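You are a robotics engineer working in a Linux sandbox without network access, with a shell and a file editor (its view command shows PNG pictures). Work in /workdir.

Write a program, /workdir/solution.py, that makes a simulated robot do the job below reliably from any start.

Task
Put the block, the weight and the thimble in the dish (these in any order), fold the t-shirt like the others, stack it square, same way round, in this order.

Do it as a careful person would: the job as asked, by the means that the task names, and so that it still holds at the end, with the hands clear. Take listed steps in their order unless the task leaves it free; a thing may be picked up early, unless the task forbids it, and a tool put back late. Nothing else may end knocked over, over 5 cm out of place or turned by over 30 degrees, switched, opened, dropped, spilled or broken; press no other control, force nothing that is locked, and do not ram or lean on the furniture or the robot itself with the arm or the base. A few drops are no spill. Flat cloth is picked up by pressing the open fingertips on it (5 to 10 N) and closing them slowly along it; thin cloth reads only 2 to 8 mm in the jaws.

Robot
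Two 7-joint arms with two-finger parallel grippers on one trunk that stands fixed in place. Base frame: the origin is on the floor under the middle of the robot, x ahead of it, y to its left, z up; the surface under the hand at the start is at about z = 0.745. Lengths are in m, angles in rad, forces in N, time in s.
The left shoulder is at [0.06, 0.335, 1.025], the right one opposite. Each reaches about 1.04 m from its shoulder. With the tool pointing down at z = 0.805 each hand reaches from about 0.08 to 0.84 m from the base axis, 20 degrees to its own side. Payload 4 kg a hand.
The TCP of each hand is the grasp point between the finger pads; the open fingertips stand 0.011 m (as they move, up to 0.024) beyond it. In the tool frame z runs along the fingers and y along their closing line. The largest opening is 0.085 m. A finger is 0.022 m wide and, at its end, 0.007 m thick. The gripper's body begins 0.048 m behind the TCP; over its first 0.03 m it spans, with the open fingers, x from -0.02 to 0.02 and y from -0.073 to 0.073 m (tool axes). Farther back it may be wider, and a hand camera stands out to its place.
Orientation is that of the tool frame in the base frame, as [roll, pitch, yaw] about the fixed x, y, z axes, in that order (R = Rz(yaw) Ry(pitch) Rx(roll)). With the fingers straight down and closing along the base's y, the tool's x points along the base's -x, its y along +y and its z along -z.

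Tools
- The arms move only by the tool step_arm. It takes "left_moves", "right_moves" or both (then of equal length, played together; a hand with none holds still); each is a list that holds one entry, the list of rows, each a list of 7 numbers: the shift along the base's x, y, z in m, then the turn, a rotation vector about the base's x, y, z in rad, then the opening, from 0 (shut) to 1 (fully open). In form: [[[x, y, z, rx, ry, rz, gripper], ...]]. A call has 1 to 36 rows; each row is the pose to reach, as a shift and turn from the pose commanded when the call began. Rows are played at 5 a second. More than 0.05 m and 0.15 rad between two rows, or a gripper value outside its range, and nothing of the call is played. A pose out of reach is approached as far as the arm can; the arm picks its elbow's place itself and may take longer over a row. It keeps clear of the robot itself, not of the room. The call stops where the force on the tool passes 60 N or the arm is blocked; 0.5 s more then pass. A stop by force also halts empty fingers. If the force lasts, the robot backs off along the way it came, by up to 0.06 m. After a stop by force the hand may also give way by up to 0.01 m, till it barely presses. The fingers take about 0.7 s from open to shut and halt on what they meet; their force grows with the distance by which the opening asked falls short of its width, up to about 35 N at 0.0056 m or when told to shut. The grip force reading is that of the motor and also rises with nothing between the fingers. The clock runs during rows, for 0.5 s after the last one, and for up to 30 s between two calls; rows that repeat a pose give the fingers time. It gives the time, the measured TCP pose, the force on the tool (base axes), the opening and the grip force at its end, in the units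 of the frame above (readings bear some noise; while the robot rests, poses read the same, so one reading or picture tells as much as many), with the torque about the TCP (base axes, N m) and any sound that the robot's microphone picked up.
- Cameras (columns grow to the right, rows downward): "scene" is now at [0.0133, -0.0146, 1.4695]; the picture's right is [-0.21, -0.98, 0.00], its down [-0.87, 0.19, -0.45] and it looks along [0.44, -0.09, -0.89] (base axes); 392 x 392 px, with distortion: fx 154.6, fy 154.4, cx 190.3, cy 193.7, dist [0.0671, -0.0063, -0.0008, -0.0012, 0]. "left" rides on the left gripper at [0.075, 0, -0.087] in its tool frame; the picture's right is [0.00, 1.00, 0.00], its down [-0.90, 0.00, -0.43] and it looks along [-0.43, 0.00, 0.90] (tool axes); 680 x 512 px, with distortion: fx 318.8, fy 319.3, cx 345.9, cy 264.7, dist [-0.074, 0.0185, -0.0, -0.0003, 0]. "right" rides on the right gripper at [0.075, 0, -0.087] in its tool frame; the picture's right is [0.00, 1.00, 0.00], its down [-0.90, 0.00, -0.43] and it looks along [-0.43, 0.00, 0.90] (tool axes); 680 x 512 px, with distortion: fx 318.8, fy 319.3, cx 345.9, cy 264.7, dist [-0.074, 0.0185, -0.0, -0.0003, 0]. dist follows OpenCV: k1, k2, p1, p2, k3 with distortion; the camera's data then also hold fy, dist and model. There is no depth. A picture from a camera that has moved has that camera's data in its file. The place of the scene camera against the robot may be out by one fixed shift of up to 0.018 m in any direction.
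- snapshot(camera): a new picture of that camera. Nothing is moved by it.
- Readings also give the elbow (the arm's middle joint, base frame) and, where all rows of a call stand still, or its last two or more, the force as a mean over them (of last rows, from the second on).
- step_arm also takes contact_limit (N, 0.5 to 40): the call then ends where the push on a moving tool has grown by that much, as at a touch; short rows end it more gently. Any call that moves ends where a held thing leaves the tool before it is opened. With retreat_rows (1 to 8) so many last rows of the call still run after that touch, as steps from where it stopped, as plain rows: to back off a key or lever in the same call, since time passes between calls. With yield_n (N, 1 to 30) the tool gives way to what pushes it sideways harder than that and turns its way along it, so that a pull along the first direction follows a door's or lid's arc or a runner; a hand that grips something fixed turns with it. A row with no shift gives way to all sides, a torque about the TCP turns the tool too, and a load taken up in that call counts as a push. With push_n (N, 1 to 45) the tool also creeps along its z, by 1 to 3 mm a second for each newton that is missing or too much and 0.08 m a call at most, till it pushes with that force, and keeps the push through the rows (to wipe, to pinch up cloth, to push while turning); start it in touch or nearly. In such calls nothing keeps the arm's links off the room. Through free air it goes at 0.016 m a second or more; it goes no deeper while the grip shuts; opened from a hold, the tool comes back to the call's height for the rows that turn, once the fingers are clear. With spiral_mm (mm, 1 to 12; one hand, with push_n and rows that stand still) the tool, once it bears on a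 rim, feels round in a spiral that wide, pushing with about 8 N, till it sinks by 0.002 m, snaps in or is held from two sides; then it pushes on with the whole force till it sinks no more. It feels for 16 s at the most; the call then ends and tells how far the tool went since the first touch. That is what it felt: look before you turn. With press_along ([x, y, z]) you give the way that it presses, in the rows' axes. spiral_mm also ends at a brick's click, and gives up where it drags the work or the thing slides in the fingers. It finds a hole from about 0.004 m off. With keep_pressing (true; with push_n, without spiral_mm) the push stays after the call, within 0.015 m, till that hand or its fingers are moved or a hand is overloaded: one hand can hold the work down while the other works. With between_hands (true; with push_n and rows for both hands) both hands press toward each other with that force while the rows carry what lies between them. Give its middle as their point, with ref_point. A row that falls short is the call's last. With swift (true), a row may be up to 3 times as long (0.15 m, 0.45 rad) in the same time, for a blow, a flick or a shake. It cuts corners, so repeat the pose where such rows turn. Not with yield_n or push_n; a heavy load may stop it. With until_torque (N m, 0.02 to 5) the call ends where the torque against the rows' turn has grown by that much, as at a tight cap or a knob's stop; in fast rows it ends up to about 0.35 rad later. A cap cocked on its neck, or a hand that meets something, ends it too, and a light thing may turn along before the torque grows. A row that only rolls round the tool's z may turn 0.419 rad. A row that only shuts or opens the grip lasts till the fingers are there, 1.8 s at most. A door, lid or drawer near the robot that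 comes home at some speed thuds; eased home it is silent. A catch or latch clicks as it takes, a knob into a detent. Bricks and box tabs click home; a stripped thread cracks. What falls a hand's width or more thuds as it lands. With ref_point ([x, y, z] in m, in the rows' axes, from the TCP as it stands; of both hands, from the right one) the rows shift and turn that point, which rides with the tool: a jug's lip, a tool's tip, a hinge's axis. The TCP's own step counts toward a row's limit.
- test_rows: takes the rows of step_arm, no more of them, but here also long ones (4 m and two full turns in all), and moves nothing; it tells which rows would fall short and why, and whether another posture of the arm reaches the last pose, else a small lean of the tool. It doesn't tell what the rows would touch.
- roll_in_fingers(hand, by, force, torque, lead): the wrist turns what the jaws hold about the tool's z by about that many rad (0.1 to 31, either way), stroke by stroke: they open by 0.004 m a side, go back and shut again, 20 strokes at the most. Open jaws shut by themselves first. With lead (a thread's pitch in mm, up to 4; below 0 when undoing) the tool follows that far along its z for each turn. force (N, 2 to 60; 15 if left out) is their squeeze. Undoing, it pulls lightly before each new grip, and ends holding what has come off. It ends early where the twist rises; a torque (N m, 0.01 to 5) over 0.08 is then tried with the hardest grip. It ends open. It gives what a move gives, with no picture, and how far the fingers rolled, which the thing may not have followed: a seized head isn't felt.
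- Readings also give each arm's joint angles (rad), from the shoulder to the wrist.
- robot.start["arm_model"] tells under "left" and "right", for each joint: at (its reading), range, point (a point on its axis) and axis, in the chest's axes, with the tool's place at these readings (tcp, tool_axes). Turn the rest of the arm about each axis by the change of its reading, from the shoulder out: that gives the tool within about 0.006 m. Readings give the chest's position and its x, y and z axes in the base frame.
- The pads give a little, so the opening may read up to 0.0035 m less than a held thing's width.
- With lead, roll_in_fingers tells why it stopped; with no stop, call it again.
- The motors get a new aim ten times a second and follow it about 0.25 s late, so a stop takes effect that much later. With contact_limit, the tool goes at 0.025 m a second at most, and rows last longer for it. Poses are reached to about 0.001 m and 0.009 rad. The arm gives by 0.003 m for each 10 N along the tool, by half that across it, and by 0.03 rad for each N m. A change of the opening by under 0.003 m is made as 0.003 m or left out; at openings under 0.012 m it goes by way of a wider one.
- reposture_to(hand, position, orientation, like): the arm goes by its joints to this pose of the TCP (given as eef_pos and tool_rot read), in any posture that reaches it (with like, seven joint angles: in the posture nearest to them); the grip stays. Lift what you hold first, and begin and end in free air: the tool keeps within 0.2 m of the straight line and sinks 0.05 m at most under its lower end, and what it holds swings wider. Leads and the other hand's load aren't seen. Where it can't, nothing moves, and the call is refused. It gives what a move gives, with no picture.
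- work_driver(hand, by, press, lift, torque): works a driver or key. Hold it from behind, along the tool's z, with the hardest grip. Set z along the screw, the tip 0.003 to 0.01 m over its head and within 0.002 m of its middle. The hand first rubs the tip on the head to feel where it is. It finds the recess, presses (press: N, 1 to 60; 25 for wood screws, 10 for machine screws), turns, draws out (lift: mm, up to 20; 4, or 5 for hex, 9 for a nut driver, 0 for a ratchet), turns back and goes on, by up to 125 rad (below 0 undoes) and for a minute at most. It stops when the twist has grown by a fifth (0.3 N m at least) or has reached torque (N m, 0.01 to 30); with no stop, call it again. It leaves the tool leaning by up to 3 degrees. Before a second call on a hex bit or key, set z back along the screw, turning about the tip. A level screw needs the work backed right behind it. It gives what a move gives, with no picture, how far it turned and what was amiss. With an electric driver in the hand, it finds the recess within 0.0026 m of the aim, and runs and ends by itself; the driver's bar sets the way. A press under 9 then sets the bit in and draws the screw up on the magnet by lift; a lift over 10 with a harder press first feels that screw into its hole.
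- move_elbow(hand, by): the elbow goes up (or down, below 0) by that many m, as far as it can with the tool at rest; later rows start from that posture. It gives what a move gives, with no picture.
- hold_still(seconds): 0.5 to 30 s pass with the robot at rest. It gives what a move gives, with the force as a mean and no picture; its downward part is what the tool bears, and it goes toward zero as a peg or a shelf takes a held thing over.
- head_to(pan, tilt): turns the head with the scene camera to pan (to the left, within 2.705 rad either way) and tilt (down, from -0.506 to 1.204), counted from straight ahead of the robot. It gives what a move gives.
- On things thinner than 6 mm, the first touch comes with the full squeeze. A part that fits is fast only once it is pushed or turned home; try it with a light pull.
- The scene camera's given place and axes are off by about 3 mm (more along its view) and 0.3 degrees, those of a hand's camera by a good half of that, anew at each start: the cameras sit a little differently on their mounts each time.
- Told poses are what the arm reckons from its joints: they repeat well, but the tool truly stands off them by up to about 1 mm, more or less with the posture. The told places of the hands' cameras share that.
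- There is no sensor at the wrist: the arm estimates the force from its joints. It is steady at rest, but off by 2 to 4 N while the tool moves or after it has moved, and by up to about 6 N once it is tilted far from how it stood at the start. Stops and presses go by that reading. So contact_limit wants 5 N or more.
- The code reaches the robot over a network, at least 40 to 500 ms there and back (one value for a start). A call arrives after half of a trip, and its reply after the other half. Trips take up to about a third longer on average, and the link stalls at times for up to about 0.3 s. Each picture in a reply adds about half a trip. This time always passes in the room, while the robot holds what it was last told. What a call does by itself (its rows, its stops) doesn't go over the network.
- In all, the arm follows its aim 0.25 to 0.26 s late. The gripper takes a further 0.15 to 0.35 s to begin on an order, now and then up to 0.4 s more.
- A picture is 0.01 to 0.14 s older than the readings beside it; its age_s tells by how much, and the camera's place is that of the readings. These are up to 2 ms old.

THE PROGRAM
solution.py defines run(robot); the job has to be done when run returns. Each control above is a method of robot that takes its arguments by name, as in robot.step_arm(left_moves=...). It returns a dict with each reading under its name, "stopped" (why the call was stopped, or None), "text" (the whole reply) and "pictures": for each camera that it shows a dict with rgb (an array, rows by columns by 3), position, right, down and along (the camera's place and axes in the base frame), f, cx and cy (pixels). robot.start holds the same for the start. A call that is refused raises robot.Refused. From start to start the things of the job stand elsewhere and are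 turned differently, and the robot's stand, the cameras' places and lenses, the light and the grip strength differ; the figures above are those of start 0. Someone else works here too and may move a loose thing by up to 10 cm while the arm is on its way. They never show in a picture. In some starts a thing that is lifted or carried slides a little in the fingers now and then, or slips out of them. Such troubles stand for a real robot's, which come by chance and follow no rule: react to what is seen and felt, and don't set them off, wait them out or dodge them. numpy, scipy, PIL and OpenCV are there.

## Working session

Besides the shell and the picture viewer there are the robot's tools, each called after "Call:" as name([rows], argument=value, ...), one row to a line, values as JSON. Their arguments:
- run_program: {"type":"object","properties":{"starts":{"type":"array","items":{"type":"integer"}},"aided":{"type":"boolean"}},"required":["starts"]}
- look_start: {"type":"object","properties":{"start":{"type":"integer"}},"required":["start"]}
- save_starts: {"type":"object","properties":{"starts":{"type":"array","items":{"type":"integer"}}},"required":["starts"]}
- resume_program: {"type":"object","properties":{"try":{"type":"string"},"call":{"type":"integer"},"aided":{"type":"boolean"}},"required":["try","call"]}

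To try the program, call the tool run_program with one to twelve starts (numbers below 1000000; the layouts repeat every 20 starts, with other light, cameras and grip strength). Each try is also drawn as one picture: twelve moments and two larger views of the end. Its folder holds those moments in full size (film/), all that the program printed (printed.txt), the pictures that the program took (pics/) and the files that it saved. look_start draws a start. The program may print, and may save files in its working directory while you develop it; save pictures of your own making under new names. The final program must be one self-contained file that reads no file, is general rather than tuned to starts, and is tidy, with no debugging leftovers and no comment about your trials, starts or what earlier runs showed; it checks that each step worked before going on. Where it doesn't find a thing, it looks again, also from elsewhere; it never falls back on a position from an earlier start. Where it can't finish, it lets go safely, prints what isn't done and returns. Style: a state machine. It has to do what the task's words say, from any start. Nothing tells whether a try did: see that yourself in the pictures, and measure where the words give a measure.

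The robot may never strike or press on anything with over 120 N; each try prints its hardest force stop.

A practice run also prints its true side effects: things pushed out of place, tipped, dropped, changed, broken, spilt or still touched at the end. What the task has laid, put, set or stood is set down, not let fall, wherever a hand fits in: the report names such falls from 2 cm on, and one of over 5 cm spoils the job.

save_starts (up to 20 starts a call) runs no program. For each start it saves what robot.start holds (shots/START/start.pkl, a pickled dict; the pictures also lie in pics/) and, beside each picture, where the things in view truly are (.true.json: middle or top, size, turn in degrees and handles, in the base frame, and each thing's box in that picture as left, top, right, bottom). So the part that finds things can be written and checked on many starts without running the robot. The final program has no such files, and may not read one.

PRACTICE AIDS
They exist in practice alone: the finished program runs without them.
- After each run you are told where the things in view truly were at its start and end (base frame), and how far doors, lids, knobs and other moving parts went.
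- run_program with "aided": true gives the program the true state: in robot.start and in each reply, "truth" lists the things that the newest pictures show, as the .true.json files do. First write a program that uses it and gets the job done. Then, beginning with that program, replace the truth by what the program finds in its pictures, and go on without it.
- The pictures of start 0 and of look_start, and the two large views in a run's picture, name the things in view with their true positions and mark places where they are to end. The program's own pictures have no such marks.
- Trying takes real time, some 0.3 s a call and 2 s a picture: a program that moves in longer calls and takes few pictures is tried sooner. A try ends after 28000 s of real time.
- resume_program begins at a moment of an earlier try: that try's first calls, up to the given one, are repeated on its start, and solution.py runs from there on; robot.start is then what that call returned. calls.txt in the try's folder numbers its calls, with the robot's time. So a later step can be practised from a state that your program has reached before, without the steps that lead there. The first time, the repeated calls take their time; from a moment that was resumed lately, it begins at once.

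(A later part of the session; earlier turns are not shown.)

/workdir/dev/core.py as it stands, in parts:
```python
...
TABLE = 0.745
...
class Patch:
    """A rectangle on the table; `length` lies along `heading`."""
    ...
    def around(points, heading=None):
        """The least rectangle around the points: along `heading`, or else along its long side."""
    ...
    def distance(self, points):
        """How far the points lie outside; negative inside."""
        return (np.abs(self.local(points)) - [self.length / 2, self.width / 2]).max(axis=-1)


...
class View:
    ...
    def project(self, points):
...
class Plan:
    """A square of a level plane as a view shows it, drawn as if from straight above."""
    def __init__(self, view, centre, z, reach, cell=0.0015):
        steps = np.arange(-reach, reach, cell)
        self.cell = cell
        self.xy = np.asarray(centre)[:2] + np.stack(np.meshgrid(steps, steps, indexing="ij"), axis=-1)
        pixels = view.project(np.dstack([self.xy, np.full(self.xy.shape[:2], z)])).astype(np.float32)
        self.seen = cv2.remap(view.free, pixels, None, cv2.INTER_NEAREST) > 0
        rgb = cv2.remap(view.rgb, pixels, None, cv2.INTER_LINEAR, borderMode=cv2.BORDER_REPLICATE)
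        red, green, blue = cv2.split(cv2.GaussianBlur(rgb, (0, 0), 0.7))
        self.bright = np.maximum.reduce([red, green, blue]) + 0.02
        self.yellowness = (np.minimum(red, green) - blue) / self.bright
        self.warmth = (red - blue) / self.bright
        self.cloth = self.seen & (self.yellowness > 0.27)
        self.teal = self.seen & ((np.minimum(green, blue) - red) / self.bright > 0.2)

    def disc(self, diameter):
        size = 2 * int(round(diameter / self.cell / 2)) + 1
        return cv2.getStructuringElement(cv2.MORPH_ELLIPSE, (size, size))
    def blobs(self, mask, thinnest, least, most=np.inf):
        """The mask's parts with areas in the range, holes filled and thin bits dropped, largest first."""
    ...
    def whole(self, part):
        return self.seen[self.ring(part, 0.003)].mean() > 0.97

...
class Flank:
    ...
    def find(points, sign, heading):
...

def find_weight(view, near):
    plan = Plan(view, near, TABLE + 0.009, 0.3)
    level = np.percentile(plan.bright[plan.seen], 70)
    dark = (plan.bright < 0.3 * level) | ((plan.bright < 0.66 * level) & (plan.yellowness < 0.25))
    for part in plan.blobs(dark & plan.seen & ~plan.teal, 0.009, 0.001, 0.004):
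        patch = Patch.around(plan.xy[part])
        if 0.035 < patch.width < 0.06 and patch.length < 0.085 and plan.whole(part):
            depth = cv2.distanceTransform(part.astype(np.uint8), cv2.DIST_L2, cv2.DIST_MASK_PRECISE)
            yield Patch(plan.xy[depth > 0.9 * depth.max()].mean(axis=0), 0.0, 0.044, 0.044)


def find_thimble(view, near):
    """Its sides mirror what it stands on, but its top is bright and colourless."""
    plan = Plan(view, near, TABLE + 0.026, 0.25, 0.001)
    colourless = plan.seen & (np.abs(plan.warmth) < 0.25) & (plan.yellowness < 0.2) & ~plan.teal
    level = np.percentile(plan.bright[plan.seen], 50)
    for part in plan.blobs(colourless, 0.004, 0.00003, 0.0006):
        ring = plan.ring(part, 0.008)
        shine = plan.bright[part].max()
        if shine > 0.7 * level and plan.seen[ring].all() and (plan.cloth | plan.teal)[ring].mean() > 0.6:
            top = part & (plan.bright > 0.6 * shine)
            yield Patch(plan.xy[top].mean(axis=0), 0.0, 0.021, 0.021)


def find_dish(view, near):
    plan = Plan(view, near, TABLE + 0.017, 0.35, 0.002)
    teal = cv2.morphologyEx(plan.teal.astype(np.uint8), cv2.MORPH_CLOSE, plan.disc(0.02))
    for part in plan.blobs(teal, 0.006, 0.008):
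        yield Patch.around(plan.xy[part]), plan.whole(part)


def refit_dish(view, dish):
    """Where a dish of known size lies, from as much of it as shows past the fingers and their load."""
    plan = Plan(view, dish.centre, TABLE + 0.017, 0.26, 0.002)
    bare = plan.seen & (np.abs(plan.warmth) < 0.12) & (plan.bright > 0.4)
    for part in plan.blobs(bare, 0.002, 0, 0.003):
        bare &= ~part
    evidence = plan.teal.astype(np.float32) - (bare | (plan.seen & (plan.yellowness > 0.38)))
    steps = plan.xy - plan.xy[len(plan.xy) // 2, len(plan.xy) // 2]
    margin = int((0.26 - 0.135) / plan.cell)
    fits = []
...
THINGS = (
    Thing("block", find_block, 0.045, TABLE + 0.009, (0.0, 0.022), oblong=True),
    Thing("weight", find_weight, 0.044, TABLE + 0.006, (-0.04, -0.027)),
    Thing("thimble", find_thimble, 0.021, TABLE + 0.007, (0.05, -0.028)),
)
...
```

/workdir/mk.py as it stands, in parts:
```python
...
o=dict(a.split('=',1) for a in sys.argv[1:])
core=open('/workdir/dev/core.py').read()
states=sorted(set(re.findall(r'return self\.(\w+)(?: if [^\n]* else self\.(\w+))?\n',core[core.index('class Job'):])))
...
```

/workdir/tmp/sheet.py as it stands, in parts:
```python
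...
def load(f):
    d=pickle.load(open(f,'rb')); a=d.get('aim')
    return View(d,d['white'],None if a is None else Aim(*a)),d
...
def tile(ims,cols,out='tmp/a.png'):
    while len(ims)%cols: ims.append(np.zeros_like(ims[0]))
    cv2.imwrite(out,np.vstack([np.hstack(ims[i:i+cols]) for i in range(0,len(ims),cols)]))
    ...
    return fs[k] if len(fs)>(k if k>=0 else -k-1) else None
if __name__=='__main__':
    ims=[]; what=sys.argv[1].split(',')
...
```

View /workdir/tmp/a.png

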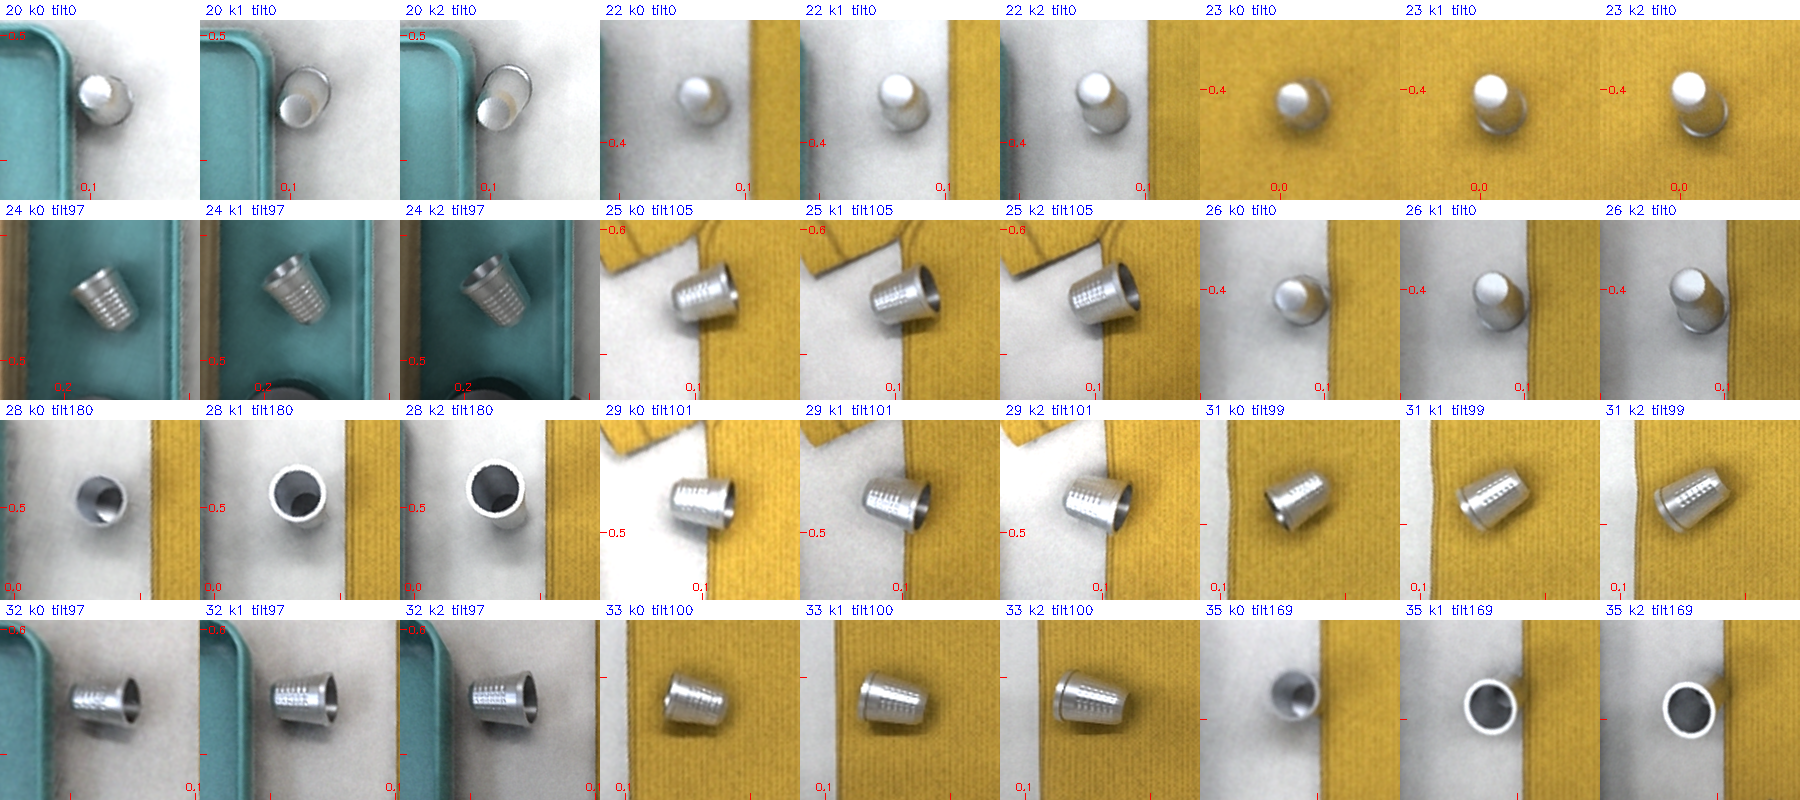

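```bash
cd /workdir; python - <<'EOF'
s=open('dev/core.py').read()
a=s.index('def find_weight'); b=s.index('def find_dish')
s=s[:a]+'''def find_weight(view, near):
    """A dark round spot; where its shadow makes that too large, only darker parts count."""
    plan = Plan(view, near, TABLE + 0.009, 0.3)
    shade = plan.bright / np.percentile(plan.bright[plan.seen], 70)
    for darkest in (0.66, 0.52, 0.4):
        dark = (shade < 0.3) | ((shade < darkest) & (plan.yellowness < 0.25))
        found = False
        for part in plan.blobs(dark & plan.seen & ~plan.teal, 0.009, 0.0009, 0.004):
            patch = Patch.around(plan.xy[part])
            if 0.033 < patch.width < 0.06 and patch.length < 0.085 and plan.whole(part):
                depth = cv2.distanceTransform(part.astype(np.uint8), cv2.DIST_L2, cv2.DIST_MASK_PRECISE)
                found = True
                yield Patch(plan.xy[depth > 0.9 * depth.max()].mean(axis=0), 0.0, 0.044, 0.044)
        if found:
            return


def find_thimble(view, near):
    return list(thimble_on_colour(view, near)) or list(thimble_on_table(view, near))


def thimble_on_colour(view, near):
    """Its sides mirror the cloth or the dish, but its top is bright and colourless."""
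    plan = Plan(view, near, TABLE + 0.024, 0.25, 0.001)
    level = np.percentile(plan.bright[plan.seen], 50)
    for part in plan.blobs(plan.colourless, 0.004, 0.00003, 0.0007):
        ring = plan.ring(part, 0.008)
        shine = plan.bright[part].max()
        if shine > 0.7 * level and plan.seen[ring].all() and (plan.cloth | plan.teal)[ring].mean() > 0.6:
            top = part & (plan.bright > 0.6 * shine)
            yield Patch(plan.xy[top].mean(axis=0), 0.0, 0.021, 0.021)


def thimble_on_table(view, near):
    """On the bare table it is a small patch of sharp edges that run in all directions."""
    plan = Plan(view, near, TABLE + 0.014, 0.2, 0.001)
    level = np.percentile(plan.bright[plan.seen], 70)
    usable = plan.seen & (np.abs(plan.warmth) < 0.4) & ~plan.cloth & ~plan.teal
    for part in plan.blobs(plan.bright < 0.4 * level, 0.006, 0.0005):
        usable &= ~(part | plan.ring(part, 0.004))
    usable = cv2.erode(usable.astype(np.uint8), plan.disc(0.004))
    light = np.log(cv2.GaussianBlur(plan.bright, (0, 0), 0.8))
    slopes = [cv2.Sobel(light, cv2.CV_32F, *order, scale=1 / 8) * usable for order in ((1, 0), (0, 1))]
    weight = 1 / np.maximum(np.hypot(*slopes), 0.06)
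    xx, xy, yy = (cv2.GaussianBlur(a * b * weight, (0, 0), 7)
                  for a, b in ((slopes[0], slopes[0]), slopes, (slopes[1], slopes[1])))
    edges = (xx + yy) / 2 - np.hypot((xx - yy) / 2, xy)
    for row, column in np.argwhere((edges > EDGY) & (edges == cv2.dilate(edges, plan.disc(0.04)))):
        away = np.linalg.norm(plan.xy - plan.xy[row, column], axis=-1)
        ring = (away > 0.022) & (away < 0.034)
        ground = plan.cloth | plan.teal | (plan.colourless & (plan.bright > 0.55 * level))
        if plan.seen[away < 0.02].all() and ground[ring].mean() > 0.75 and usable[away < 0.008].mean() > 0.5:
            spot = (away < 0.015) & (edges > 0.6 * edges[row, column])
            LOG.append((edges[row, column], ground[ring].mean(), usable[away < 0.008].mean(), plan.bright[away < 0.01].max() / level))
            yield Patch(plan.xy[spot].mean(axis=0), 0.0, 0.021, 0.021)
EDGY=0.001; LOG=[]


'''+s[b:]
s=s.replace('''/ self.bright > 0.2)

    def disc''','''/ self.bright > 0.2)
        self.colourless = self.seen & (np.abs(self.warmth) < 0.25) & (self.yellowness < 0.2) & ~self.teal

    def disc''')
open('dev/core.py','w').write(s)
EOF
cat > tmp/t2.py <<'EOF'
import sys; sys.path.insert(0,'/workdir/tmp')
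from sheet import *
import core
from multiprocessing import Pool
np.set_printoptions(precision=4,suppress=True,linewidth=200)
def one(f):
    v,d=load(f); T={o['name']:o for o in d['truth'] or []}; out=[]
    if 'thimble' not in T: return []
    t=np.array(T['thimble']['centre'][:2]); core.LOG.clear()
    p=np.array(d['position']); 
    near=t+[0.02,0.01]
    for pt,l in zip(list(thimble_on_table(v,near)),core.LOG): out.append((f,np.linalg.norm(pt.centre-t),l,pt.centre))
    col=[np.linalg.norm(q.centre-t) for q in thimble_on_colour(v,near)]
    return [(f,col,out)]
fs=sorted(glob.glob('runs/029_*/v*_drop*.pkl')+glob.glob('runs/029_*/v*_clear*.pkl')+glob.glob('runs/027_*/v*_check_dish*.pkl')+glob.glob('runs/026_start12/v*_clear*.pkl'))
with Pool(8) as P: R=sum(P.map(one,fs),[])
print(len(R))
for f,col,out in R:
    if 'dropthimble' in f: print(f[14:22],'col',np.array(col)*1000,[(round(e*1000),np.round(l,4).tolist()) for _,e,l,_ in out if e<0.02])
fp=sorted([(l,f,e,c) for f,col,out in R for _,e,l,c in out if e>=0.02],key=lambda x:-x[0][0])
print(len(fp))
for l,f,e,c in fp[:25]: print(np.round(l,4),f[5:],round(e,3),c)
ims=[top(f,c,TABLE+0.014,0.04,150) for l,f,e,c in fp[:36]]
if ims: tile(ims,12)
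EOF
nproc; time python tmp/t2.py
```

```text
2
207
20/v15_d col [] [(4, [0.0284, 0.9995, 1.0, 1.0948])]
20/v16_d col [] [(6, [0.0173, 0.9805, 0.9119, 1.084])]
20/v17_d col [] [(7, [0.0138, 0.9629, 1.0, 1.0497])]
22/v19_d col [] [(4, [0.0185, 0.9938, 1.0, 1.3798])]
22/v20_d col [] [(2, [0.0216, 0.9867, 1.0, 1.4039])]
22/v21_d col [] [(2, [0.0236, 0.9919, 1.0, 1.4883])]
23/v15_d col [1.5279] []
23/v16_d col [2.3429] [(5, [0.0039, 1.0, 0.544, 1.4043])]
23/v17_d col [2.4417] [(7, [0.0046, 1.0, 0.5648, 1.4362])]
24/v15_d col [4.3304] []
24/v16_d col [7.2581] [(11, [0.0076, 0.8782, 0.6839, 0.9105])]
24/v17_d col [7.2602] [(11, [0.0072, 0.8558, 0.5492, 0.8892])]
25/v15_d col [] [(10, [0.0195, 0.9643, 0.9948, 1.1688])]
25/v16_d col [] [(8, [0.0267, 0.9881, 0.658, 1.393])]
25/v17_d col [] [(6, [0.027, 0.991, 0.8653, 1.3208])]
26/v15_d col [] [(1, [0.0129, 0.9867, 0.8342, 1.3])]
26/v16_d col [] [(2, [0.0131, 0.999, 0.9016, 1.4405])]
26/v17_d col [] [(4, [0.0156, 0.9976, 0.9326, 1.4582])]
28/v15_d col [] [(3, [0.035, 0.9867, 1.0, 1.1432])]
28/v16_d col [] [(1, [0.0553, 0.9995, 1.0, 1.239])]
28/v17_d col [] [(2, [0.0611, 0.9924, 1.0, 1.3128])]
29/v15_d col [] [(6, [0.016, 0.9853, 0.6114, 1.3331])]
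29/v16_d col [] [(6, [0.0226, 0.9986, 0.6788, 1.5096])]
29/v17_d col [] [(5, [0.028, 0.9948, 0.6218, 1.4178])]
31/v15_d col [1.226] []
31/v16_d col [4.8189] []
31/v17_d col [6.496] [(10, [0.0021, 0.9871, 0.6528, 1.1555])]
32/v15_d col [] [(10, [0.0565, 0.8862, 1.0, 1.5726])]
32/v16_d col [] [(10, [0.0492, 0.9, 1.0, 1.5441])]
32/v17_d col [] [(9, [0.0564, 0.9052, 1.0, 1.6016])]
33/v15_d col [2.0529] [(9, [0.0032, 0.9924, 0.5233, 1.4095])]
33/v16_d col [2.5435] []
33/v17_d col [2.9225] []
35/v15_d col [] [(3, [0.0261, 0.999, 1.0, 1.1155])]
35/v16_d col [131.6873] [(4, [0.0465, 1.0, 1.0, 1.2751])]
35/v17_d col [] [(5, [0.0471, 0.9867, 1.0, 1.3671])]
247
[0.0357 0.7767 1.     1.0344] 029_start33/v11_dropweight_left.pkl 0.141 [0.3823 0.1175]
[0.0329 0.7938 1.     1.1082] 029_start33/v12_dropweight_left.pkl 0.14 [0.386  0.1195]
[0.0104 0.9919 0.513  1.1493] 029_start23/v11_dropweight_left.pkl 0.118 [0.4727 0.085 ]
[0.0103 0.8157 0.5492 1.1982] 029_start28/v12_dropweight_left.pkl 0.111 [ 0.5719 -0.0218]
[0.0095 0.9919 0.5285 1.1729] 029_start33/v11_dropweight_left.pkl 0.116 [0.5208 0.1337]
[0.0082 0.9505 0.5544 1.0648] 029_start26/v17_dropthimble_left.pkl 0.082 [0.4751 0.1333]
[0.0079 0.7948 0.5181 1.194 ] 029_start28/v17_dropthimble_left.pkl 0.073 [ 0.5737 -0.0179]
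[0.0075 0.9914 0.5233 1.1509] 029_start33/v10_dropweight_left.pkl 0.118 [0.525 0.135]
[0.0064 0.9929 0.5078 1.1566] 029_start22/v15_dropweight_left.pkl 0.114 [0.4728 0.1315]
[0.0061 0.7844 1.     0.6836] 026_start12/v40_clear_thing_left.pkl 0.252 [0.4397 0.228 ]
[0.006  0.8126 0.6425 0.9526] 029_start26/v08_clear_thing_left.pkl 0.172 [ 0.4675 -0.1463]
[0.006  0.8072 1.     0.4984] 029_start31/v10_dropweight_left.pkl 0.252 [0.3392 0.2272]
[0.006  0.7505 0.8173 0.9995] 029_start24/v10_dropweight_left.pkl 0.205 [0.5843 0.2294]
[0.0059 0.9891 0.5907 1.0789] 027_start1/v14_check_dish_left.pkl 0.123 [ 0.4858 -0.0414]
[0.0058 0.7746 0.886  0.5477] 029_start31/v11_dropweight_left.pkl 0.247 [0.3436 0.2243]
[0.0057 0.7806 1.     0.7111] 026_start12/v18_clear_thing_left.pkl 0.253 [0.4396 0.2283]
[0.0057 0.9948 0.5078 1.0895] 027_start2/v14_check_dish_left.pkl 0.12 [0.4833 0.108 ]
[0.0056 0.9938 0.5751 1.0716] 027_start8/v14_check_dish_left.pkl 0.119 [ 0.5843 -0.0396]
[0.0055 0.991  0.5078 1.1984] 029_start31/v11_dropweight_left.pkl 0.114 [0.5265 0.1298]
[0.0055 0.7787 0.9712 0.7109] 026_start12/v34_clear_thing_left.pkl 0.252 [0.4395 0.2279]
[0.0054 0.7787 0.9712 0.6902] 026_start12/v22_clear_thing_left.pkl 0.252 [0.4396 0.2278]
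[0.0054 0.9781 0.5596 1.1701] 029_start32/v10_dropweight_left.pkl 0.115 [0.6251 0.1315]
[0.0053 0.7806 1.     0.6878] 026_start12/v26_clear_thing_left.pkl 0.252 [0.4399 0.2281]
[0.0052 0.7787 0.9712 0.7123] 026_start12/v24_clear_thing_left.pkl 0.253 [0.4392 0.2281]
[0.0052 0.9919 0.5596 1.147 ] 029_start31/v10_dropweight_left.pkl 0.115 [0.5263 0.131 ]
real	0m13.734s
user	0m20.018s
sys	0m5.434s
```

```bash
cd /workdir; python - <<'EOF'
s=open('dev/core.py').read()
def rep(a,b):
    global s
    assert s.count(a)==1,(a,s.count(a)); s=s.replace(a,b)
rep('''    return list(thimble_on_colour(view, near)) or list(thimble_on_table(view, near))
''','''    found = list(thimble_on_colour(view, near))
    return found + [patch for patch in thimble_on_table(view, near)
                    if all(other.distance(patch.centre) > 0.01 for other in found)]
''')
rep("edges > EDGY","edges > 0.009")
rep("ground[ring].mean() > 0.75 and usable[away < 0.008].mean() > 0.5","ground[ring].mean() > 0.84 and usable[away < 0.008].mean() > 0.6")
rep('''            LOG.append((edges[row, column], ground[ring].mean(), usable[away < 0.008].mean(), plan.bright[away < 0.01].max() / level))
''','')
rep("EDGY=0.001; LOG=[]\n","")
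open('dev/core.py','w').write(s)
EOF
cat > tmp/t2.py <<'EOF'
import sys; sys.path.insert(0,'/workdir/tmp')
from sheet import *
from multiprocessing import Pool
np.set_printoptions(precision=3,suppress=True,linewidth=200)
def one(f):
    v,d=load(f); T={o['name']:o for o in d['truth'] or []}; out=[]
    for th in THINGS:
        if th.name not in T: continue
        t=np.array(T[th.name]['centre']); px=v.project(t)
        held=d['aim'] and np.linalg.norm(d['aim'][0]-t)<0.035
        vis=40<px[0]<640 and 40<px[1]<330 and v.free[int(px[1])-25:int(px[1])+25,int(px[0])-25:int(px[0])+25].all() and np.linalg.norm(t[:2]-d['aim'][0][:2])<0.12
        if held: continue
        r=[(np.linalg.norm(p.centre-t[:2]),p.centre) for p in th.find(v,t[:2]+[0.01,0.01])]
        out.append((f,th.name,vis,r,t,{k:o['centre'][:2] for k,o in T.items() if 'centre' in o}))
    return out
if __name__=='__main__':
  fs=sorted(sum((glob.glob(p) for p in sys.argv[1:]),[]))
  with Pool(2) as P: R=sum(P.map(one,fs),[])
  ims=[]
  for name in ('block','weight','thimble'):
    E=[min(e for e,_ in r) for f,n,vis,r,t,_ in R if n==name and r and min(e for e,_ in r)<0.025 and vis]
    miss=[(f,t) for f,n,vis,r,t,_ in R if n==name and vis and not any(e<0.025 for e,_ in r)]
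    fp=[(f,c) for f,n,vis,r,t,T in R if n==name for e,c in r if e>=0.025 and np.linalg.norm(c-T.get('folded yellow t-shirt',[9,9]))>0.13]
    print(name,len(E),'err',np.percentile(E,[50,90,100])*1000,'miss',len(miss),'fp',len(fp))
    for tag,L in (('miss',miss),('fp',fp)):
      for f,t in L[:8]:
        im=top(f,t[:2],0.76,0.1,240); cv2.putText(im,f'{name} {tag}',(60,40),0,0.6,(0,0,255),2); ims.append(im)
  if ims: tile(ims,8)
EOF
time python tmp/t2.py 'runs/029_*/v*_drop*.pkl' 'runs/029_*/v*_clear*.pkl' 'runs/027_*/v*_check_dish*.pkl' 'runs/026_start12/v[012]*_clear*.pkl' 'runs/027_*/v*_clear*.pkl'
```

```text
block 70 err [4.261 6.354 8.602] miss 6 fp 0
weight 106 err [ 2.689  8.602 24.198] miss 9 fp 14
thimble 103 err [ 2.851  6.105 10.434] miss 0 fp 9
real	0m19.704s
user	0m28.818s
sys	0m6.724s
```

View /workdir/tmp/a.png

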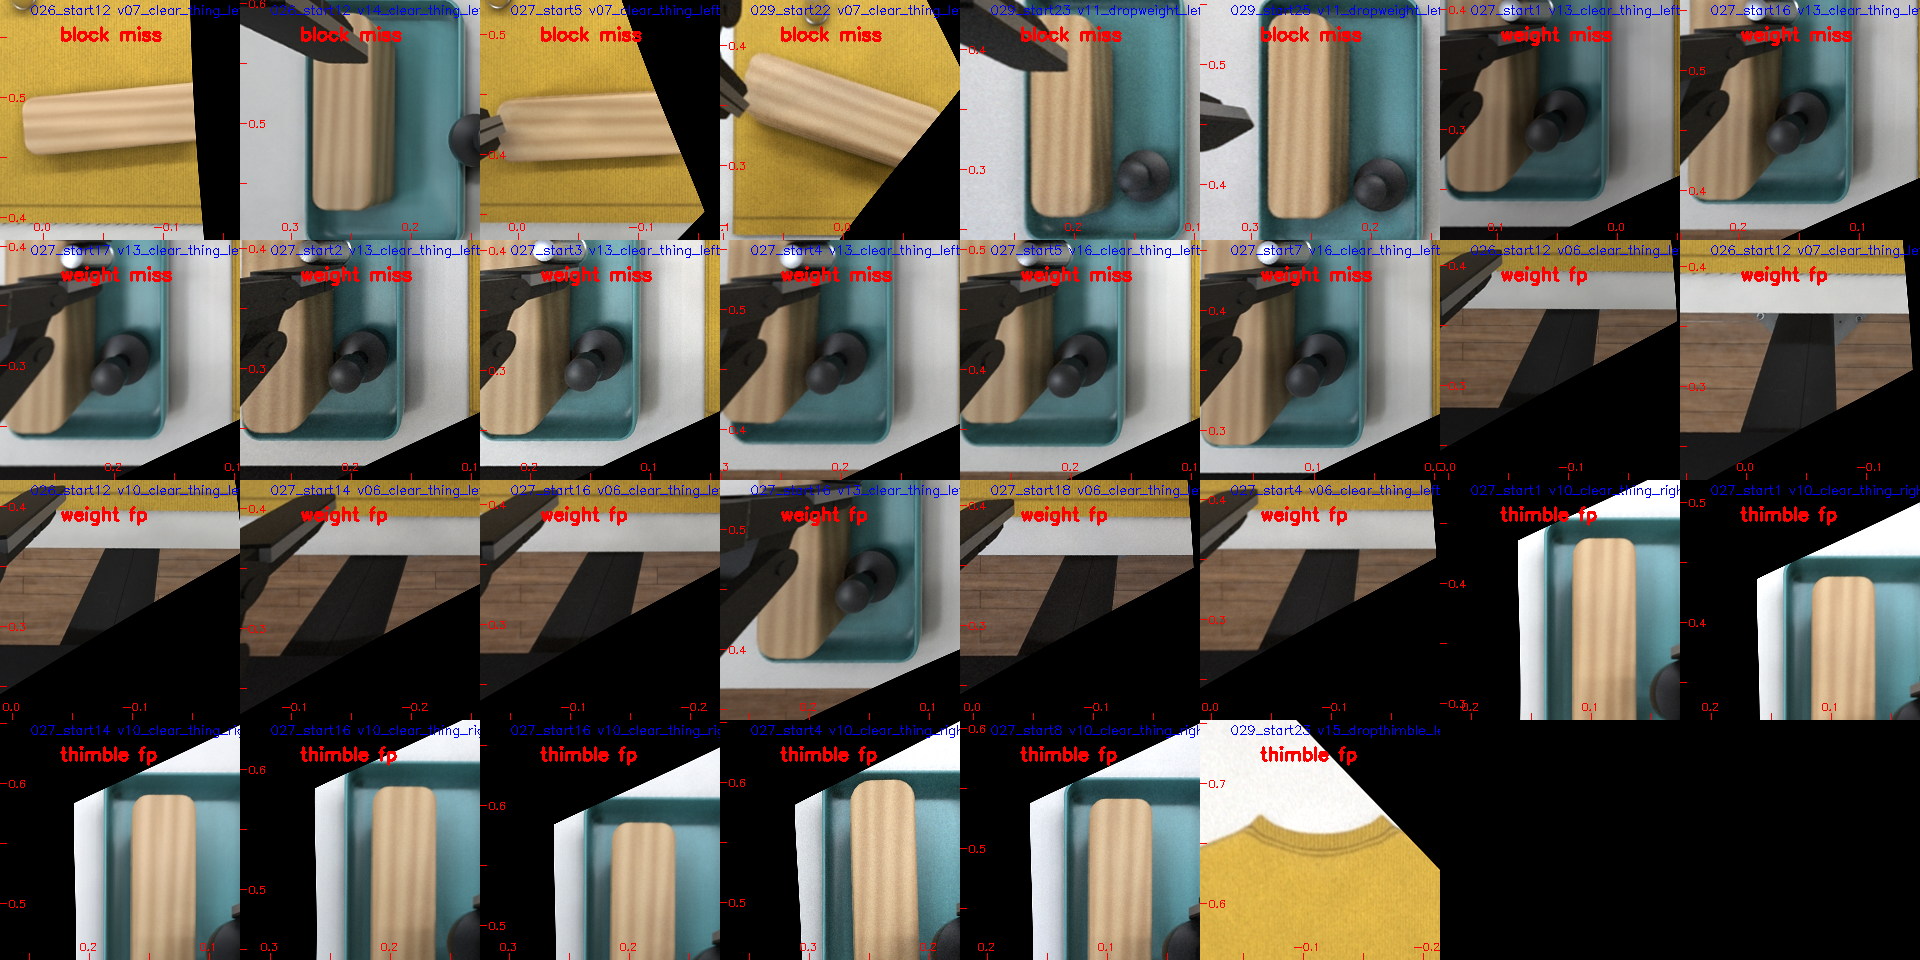

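```bash
cd /workdir; grep -n "^class Flank" dev/core.py; sed -n '/^def fit_patch/,/^def find_block/p' dev/core.py; grep -h "left the tool" -r runs/0[12]*/printed.txt | head -3
```

```text
367:class Flank:
def fit_patch(points, heading):
    """A folded garment's rectangle, from its two long edges and its ends."""
    rough = Patch.around(points, heading)
    (left, to_left), (right, to_right) = (
        fit_edge(points, rough.centre, rough.heading + 90 * sign, 0.36 * rough.length) for sign in (1, -1))
    heading = (to_left + to_right) / 2
    middle = (left + right) / 2
    start, end = np.percentile((points - middle) @ unit(heading), [0.05, 99.95])
    return Patch(middle + unit(heading) * (start + end) / 2, heading, end - start, np.linalg.norm(left - right))


@dataclass(frozen=True)
class Flank:
    """One side of a shirt that is still spread: its seam and its cuff."""
    hem_corner: np.ndarray
    heading: float
    cuff: np.ndarray
    cuff_outward: float

    @staticmethod
    def find(points, sign, heading):
        corner = extreme(points, heading + 135 * sign)
        seam, outward = fit_edge(points, corner + 0.11 * unit(heading), heading + 90 * sign, 0.09)
        heading = outward - 90 * sign
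        corner = seam + unit(heading) * ((corner - seam) @ unit(heading))
        sleeve = points[(points - seam) @ unit(outward) > 0.015]
        if len(sleeve) < 0.01 * len(points):
            return None
        upper, lower = extreme(sleeve, heading + 70 * sign), extreme(sleeve, heading + 165 * sign)
        cuff, cuff_outward = fit_edge(sleeve, (upper + lower) / 2, azimuth(upper - lower) + 90 * sign, 0.03)
        return Flank(corner, heading, cuff, cuff_outward)


def find_block(view, near):
[up] t=157.4 real=136 stop=stopped in row 3 (right hand): the held thing left the tool; the commanded pose is now the
[up] t=167.1 real=59 stop=stopped in row 3 (right hand): the held thing left the tool; the commanded pose is now the
[up] t=132.0 real=98 stop=stopped in row 3 (right hand): the held thing left the tool; the commanded pose is now the
```

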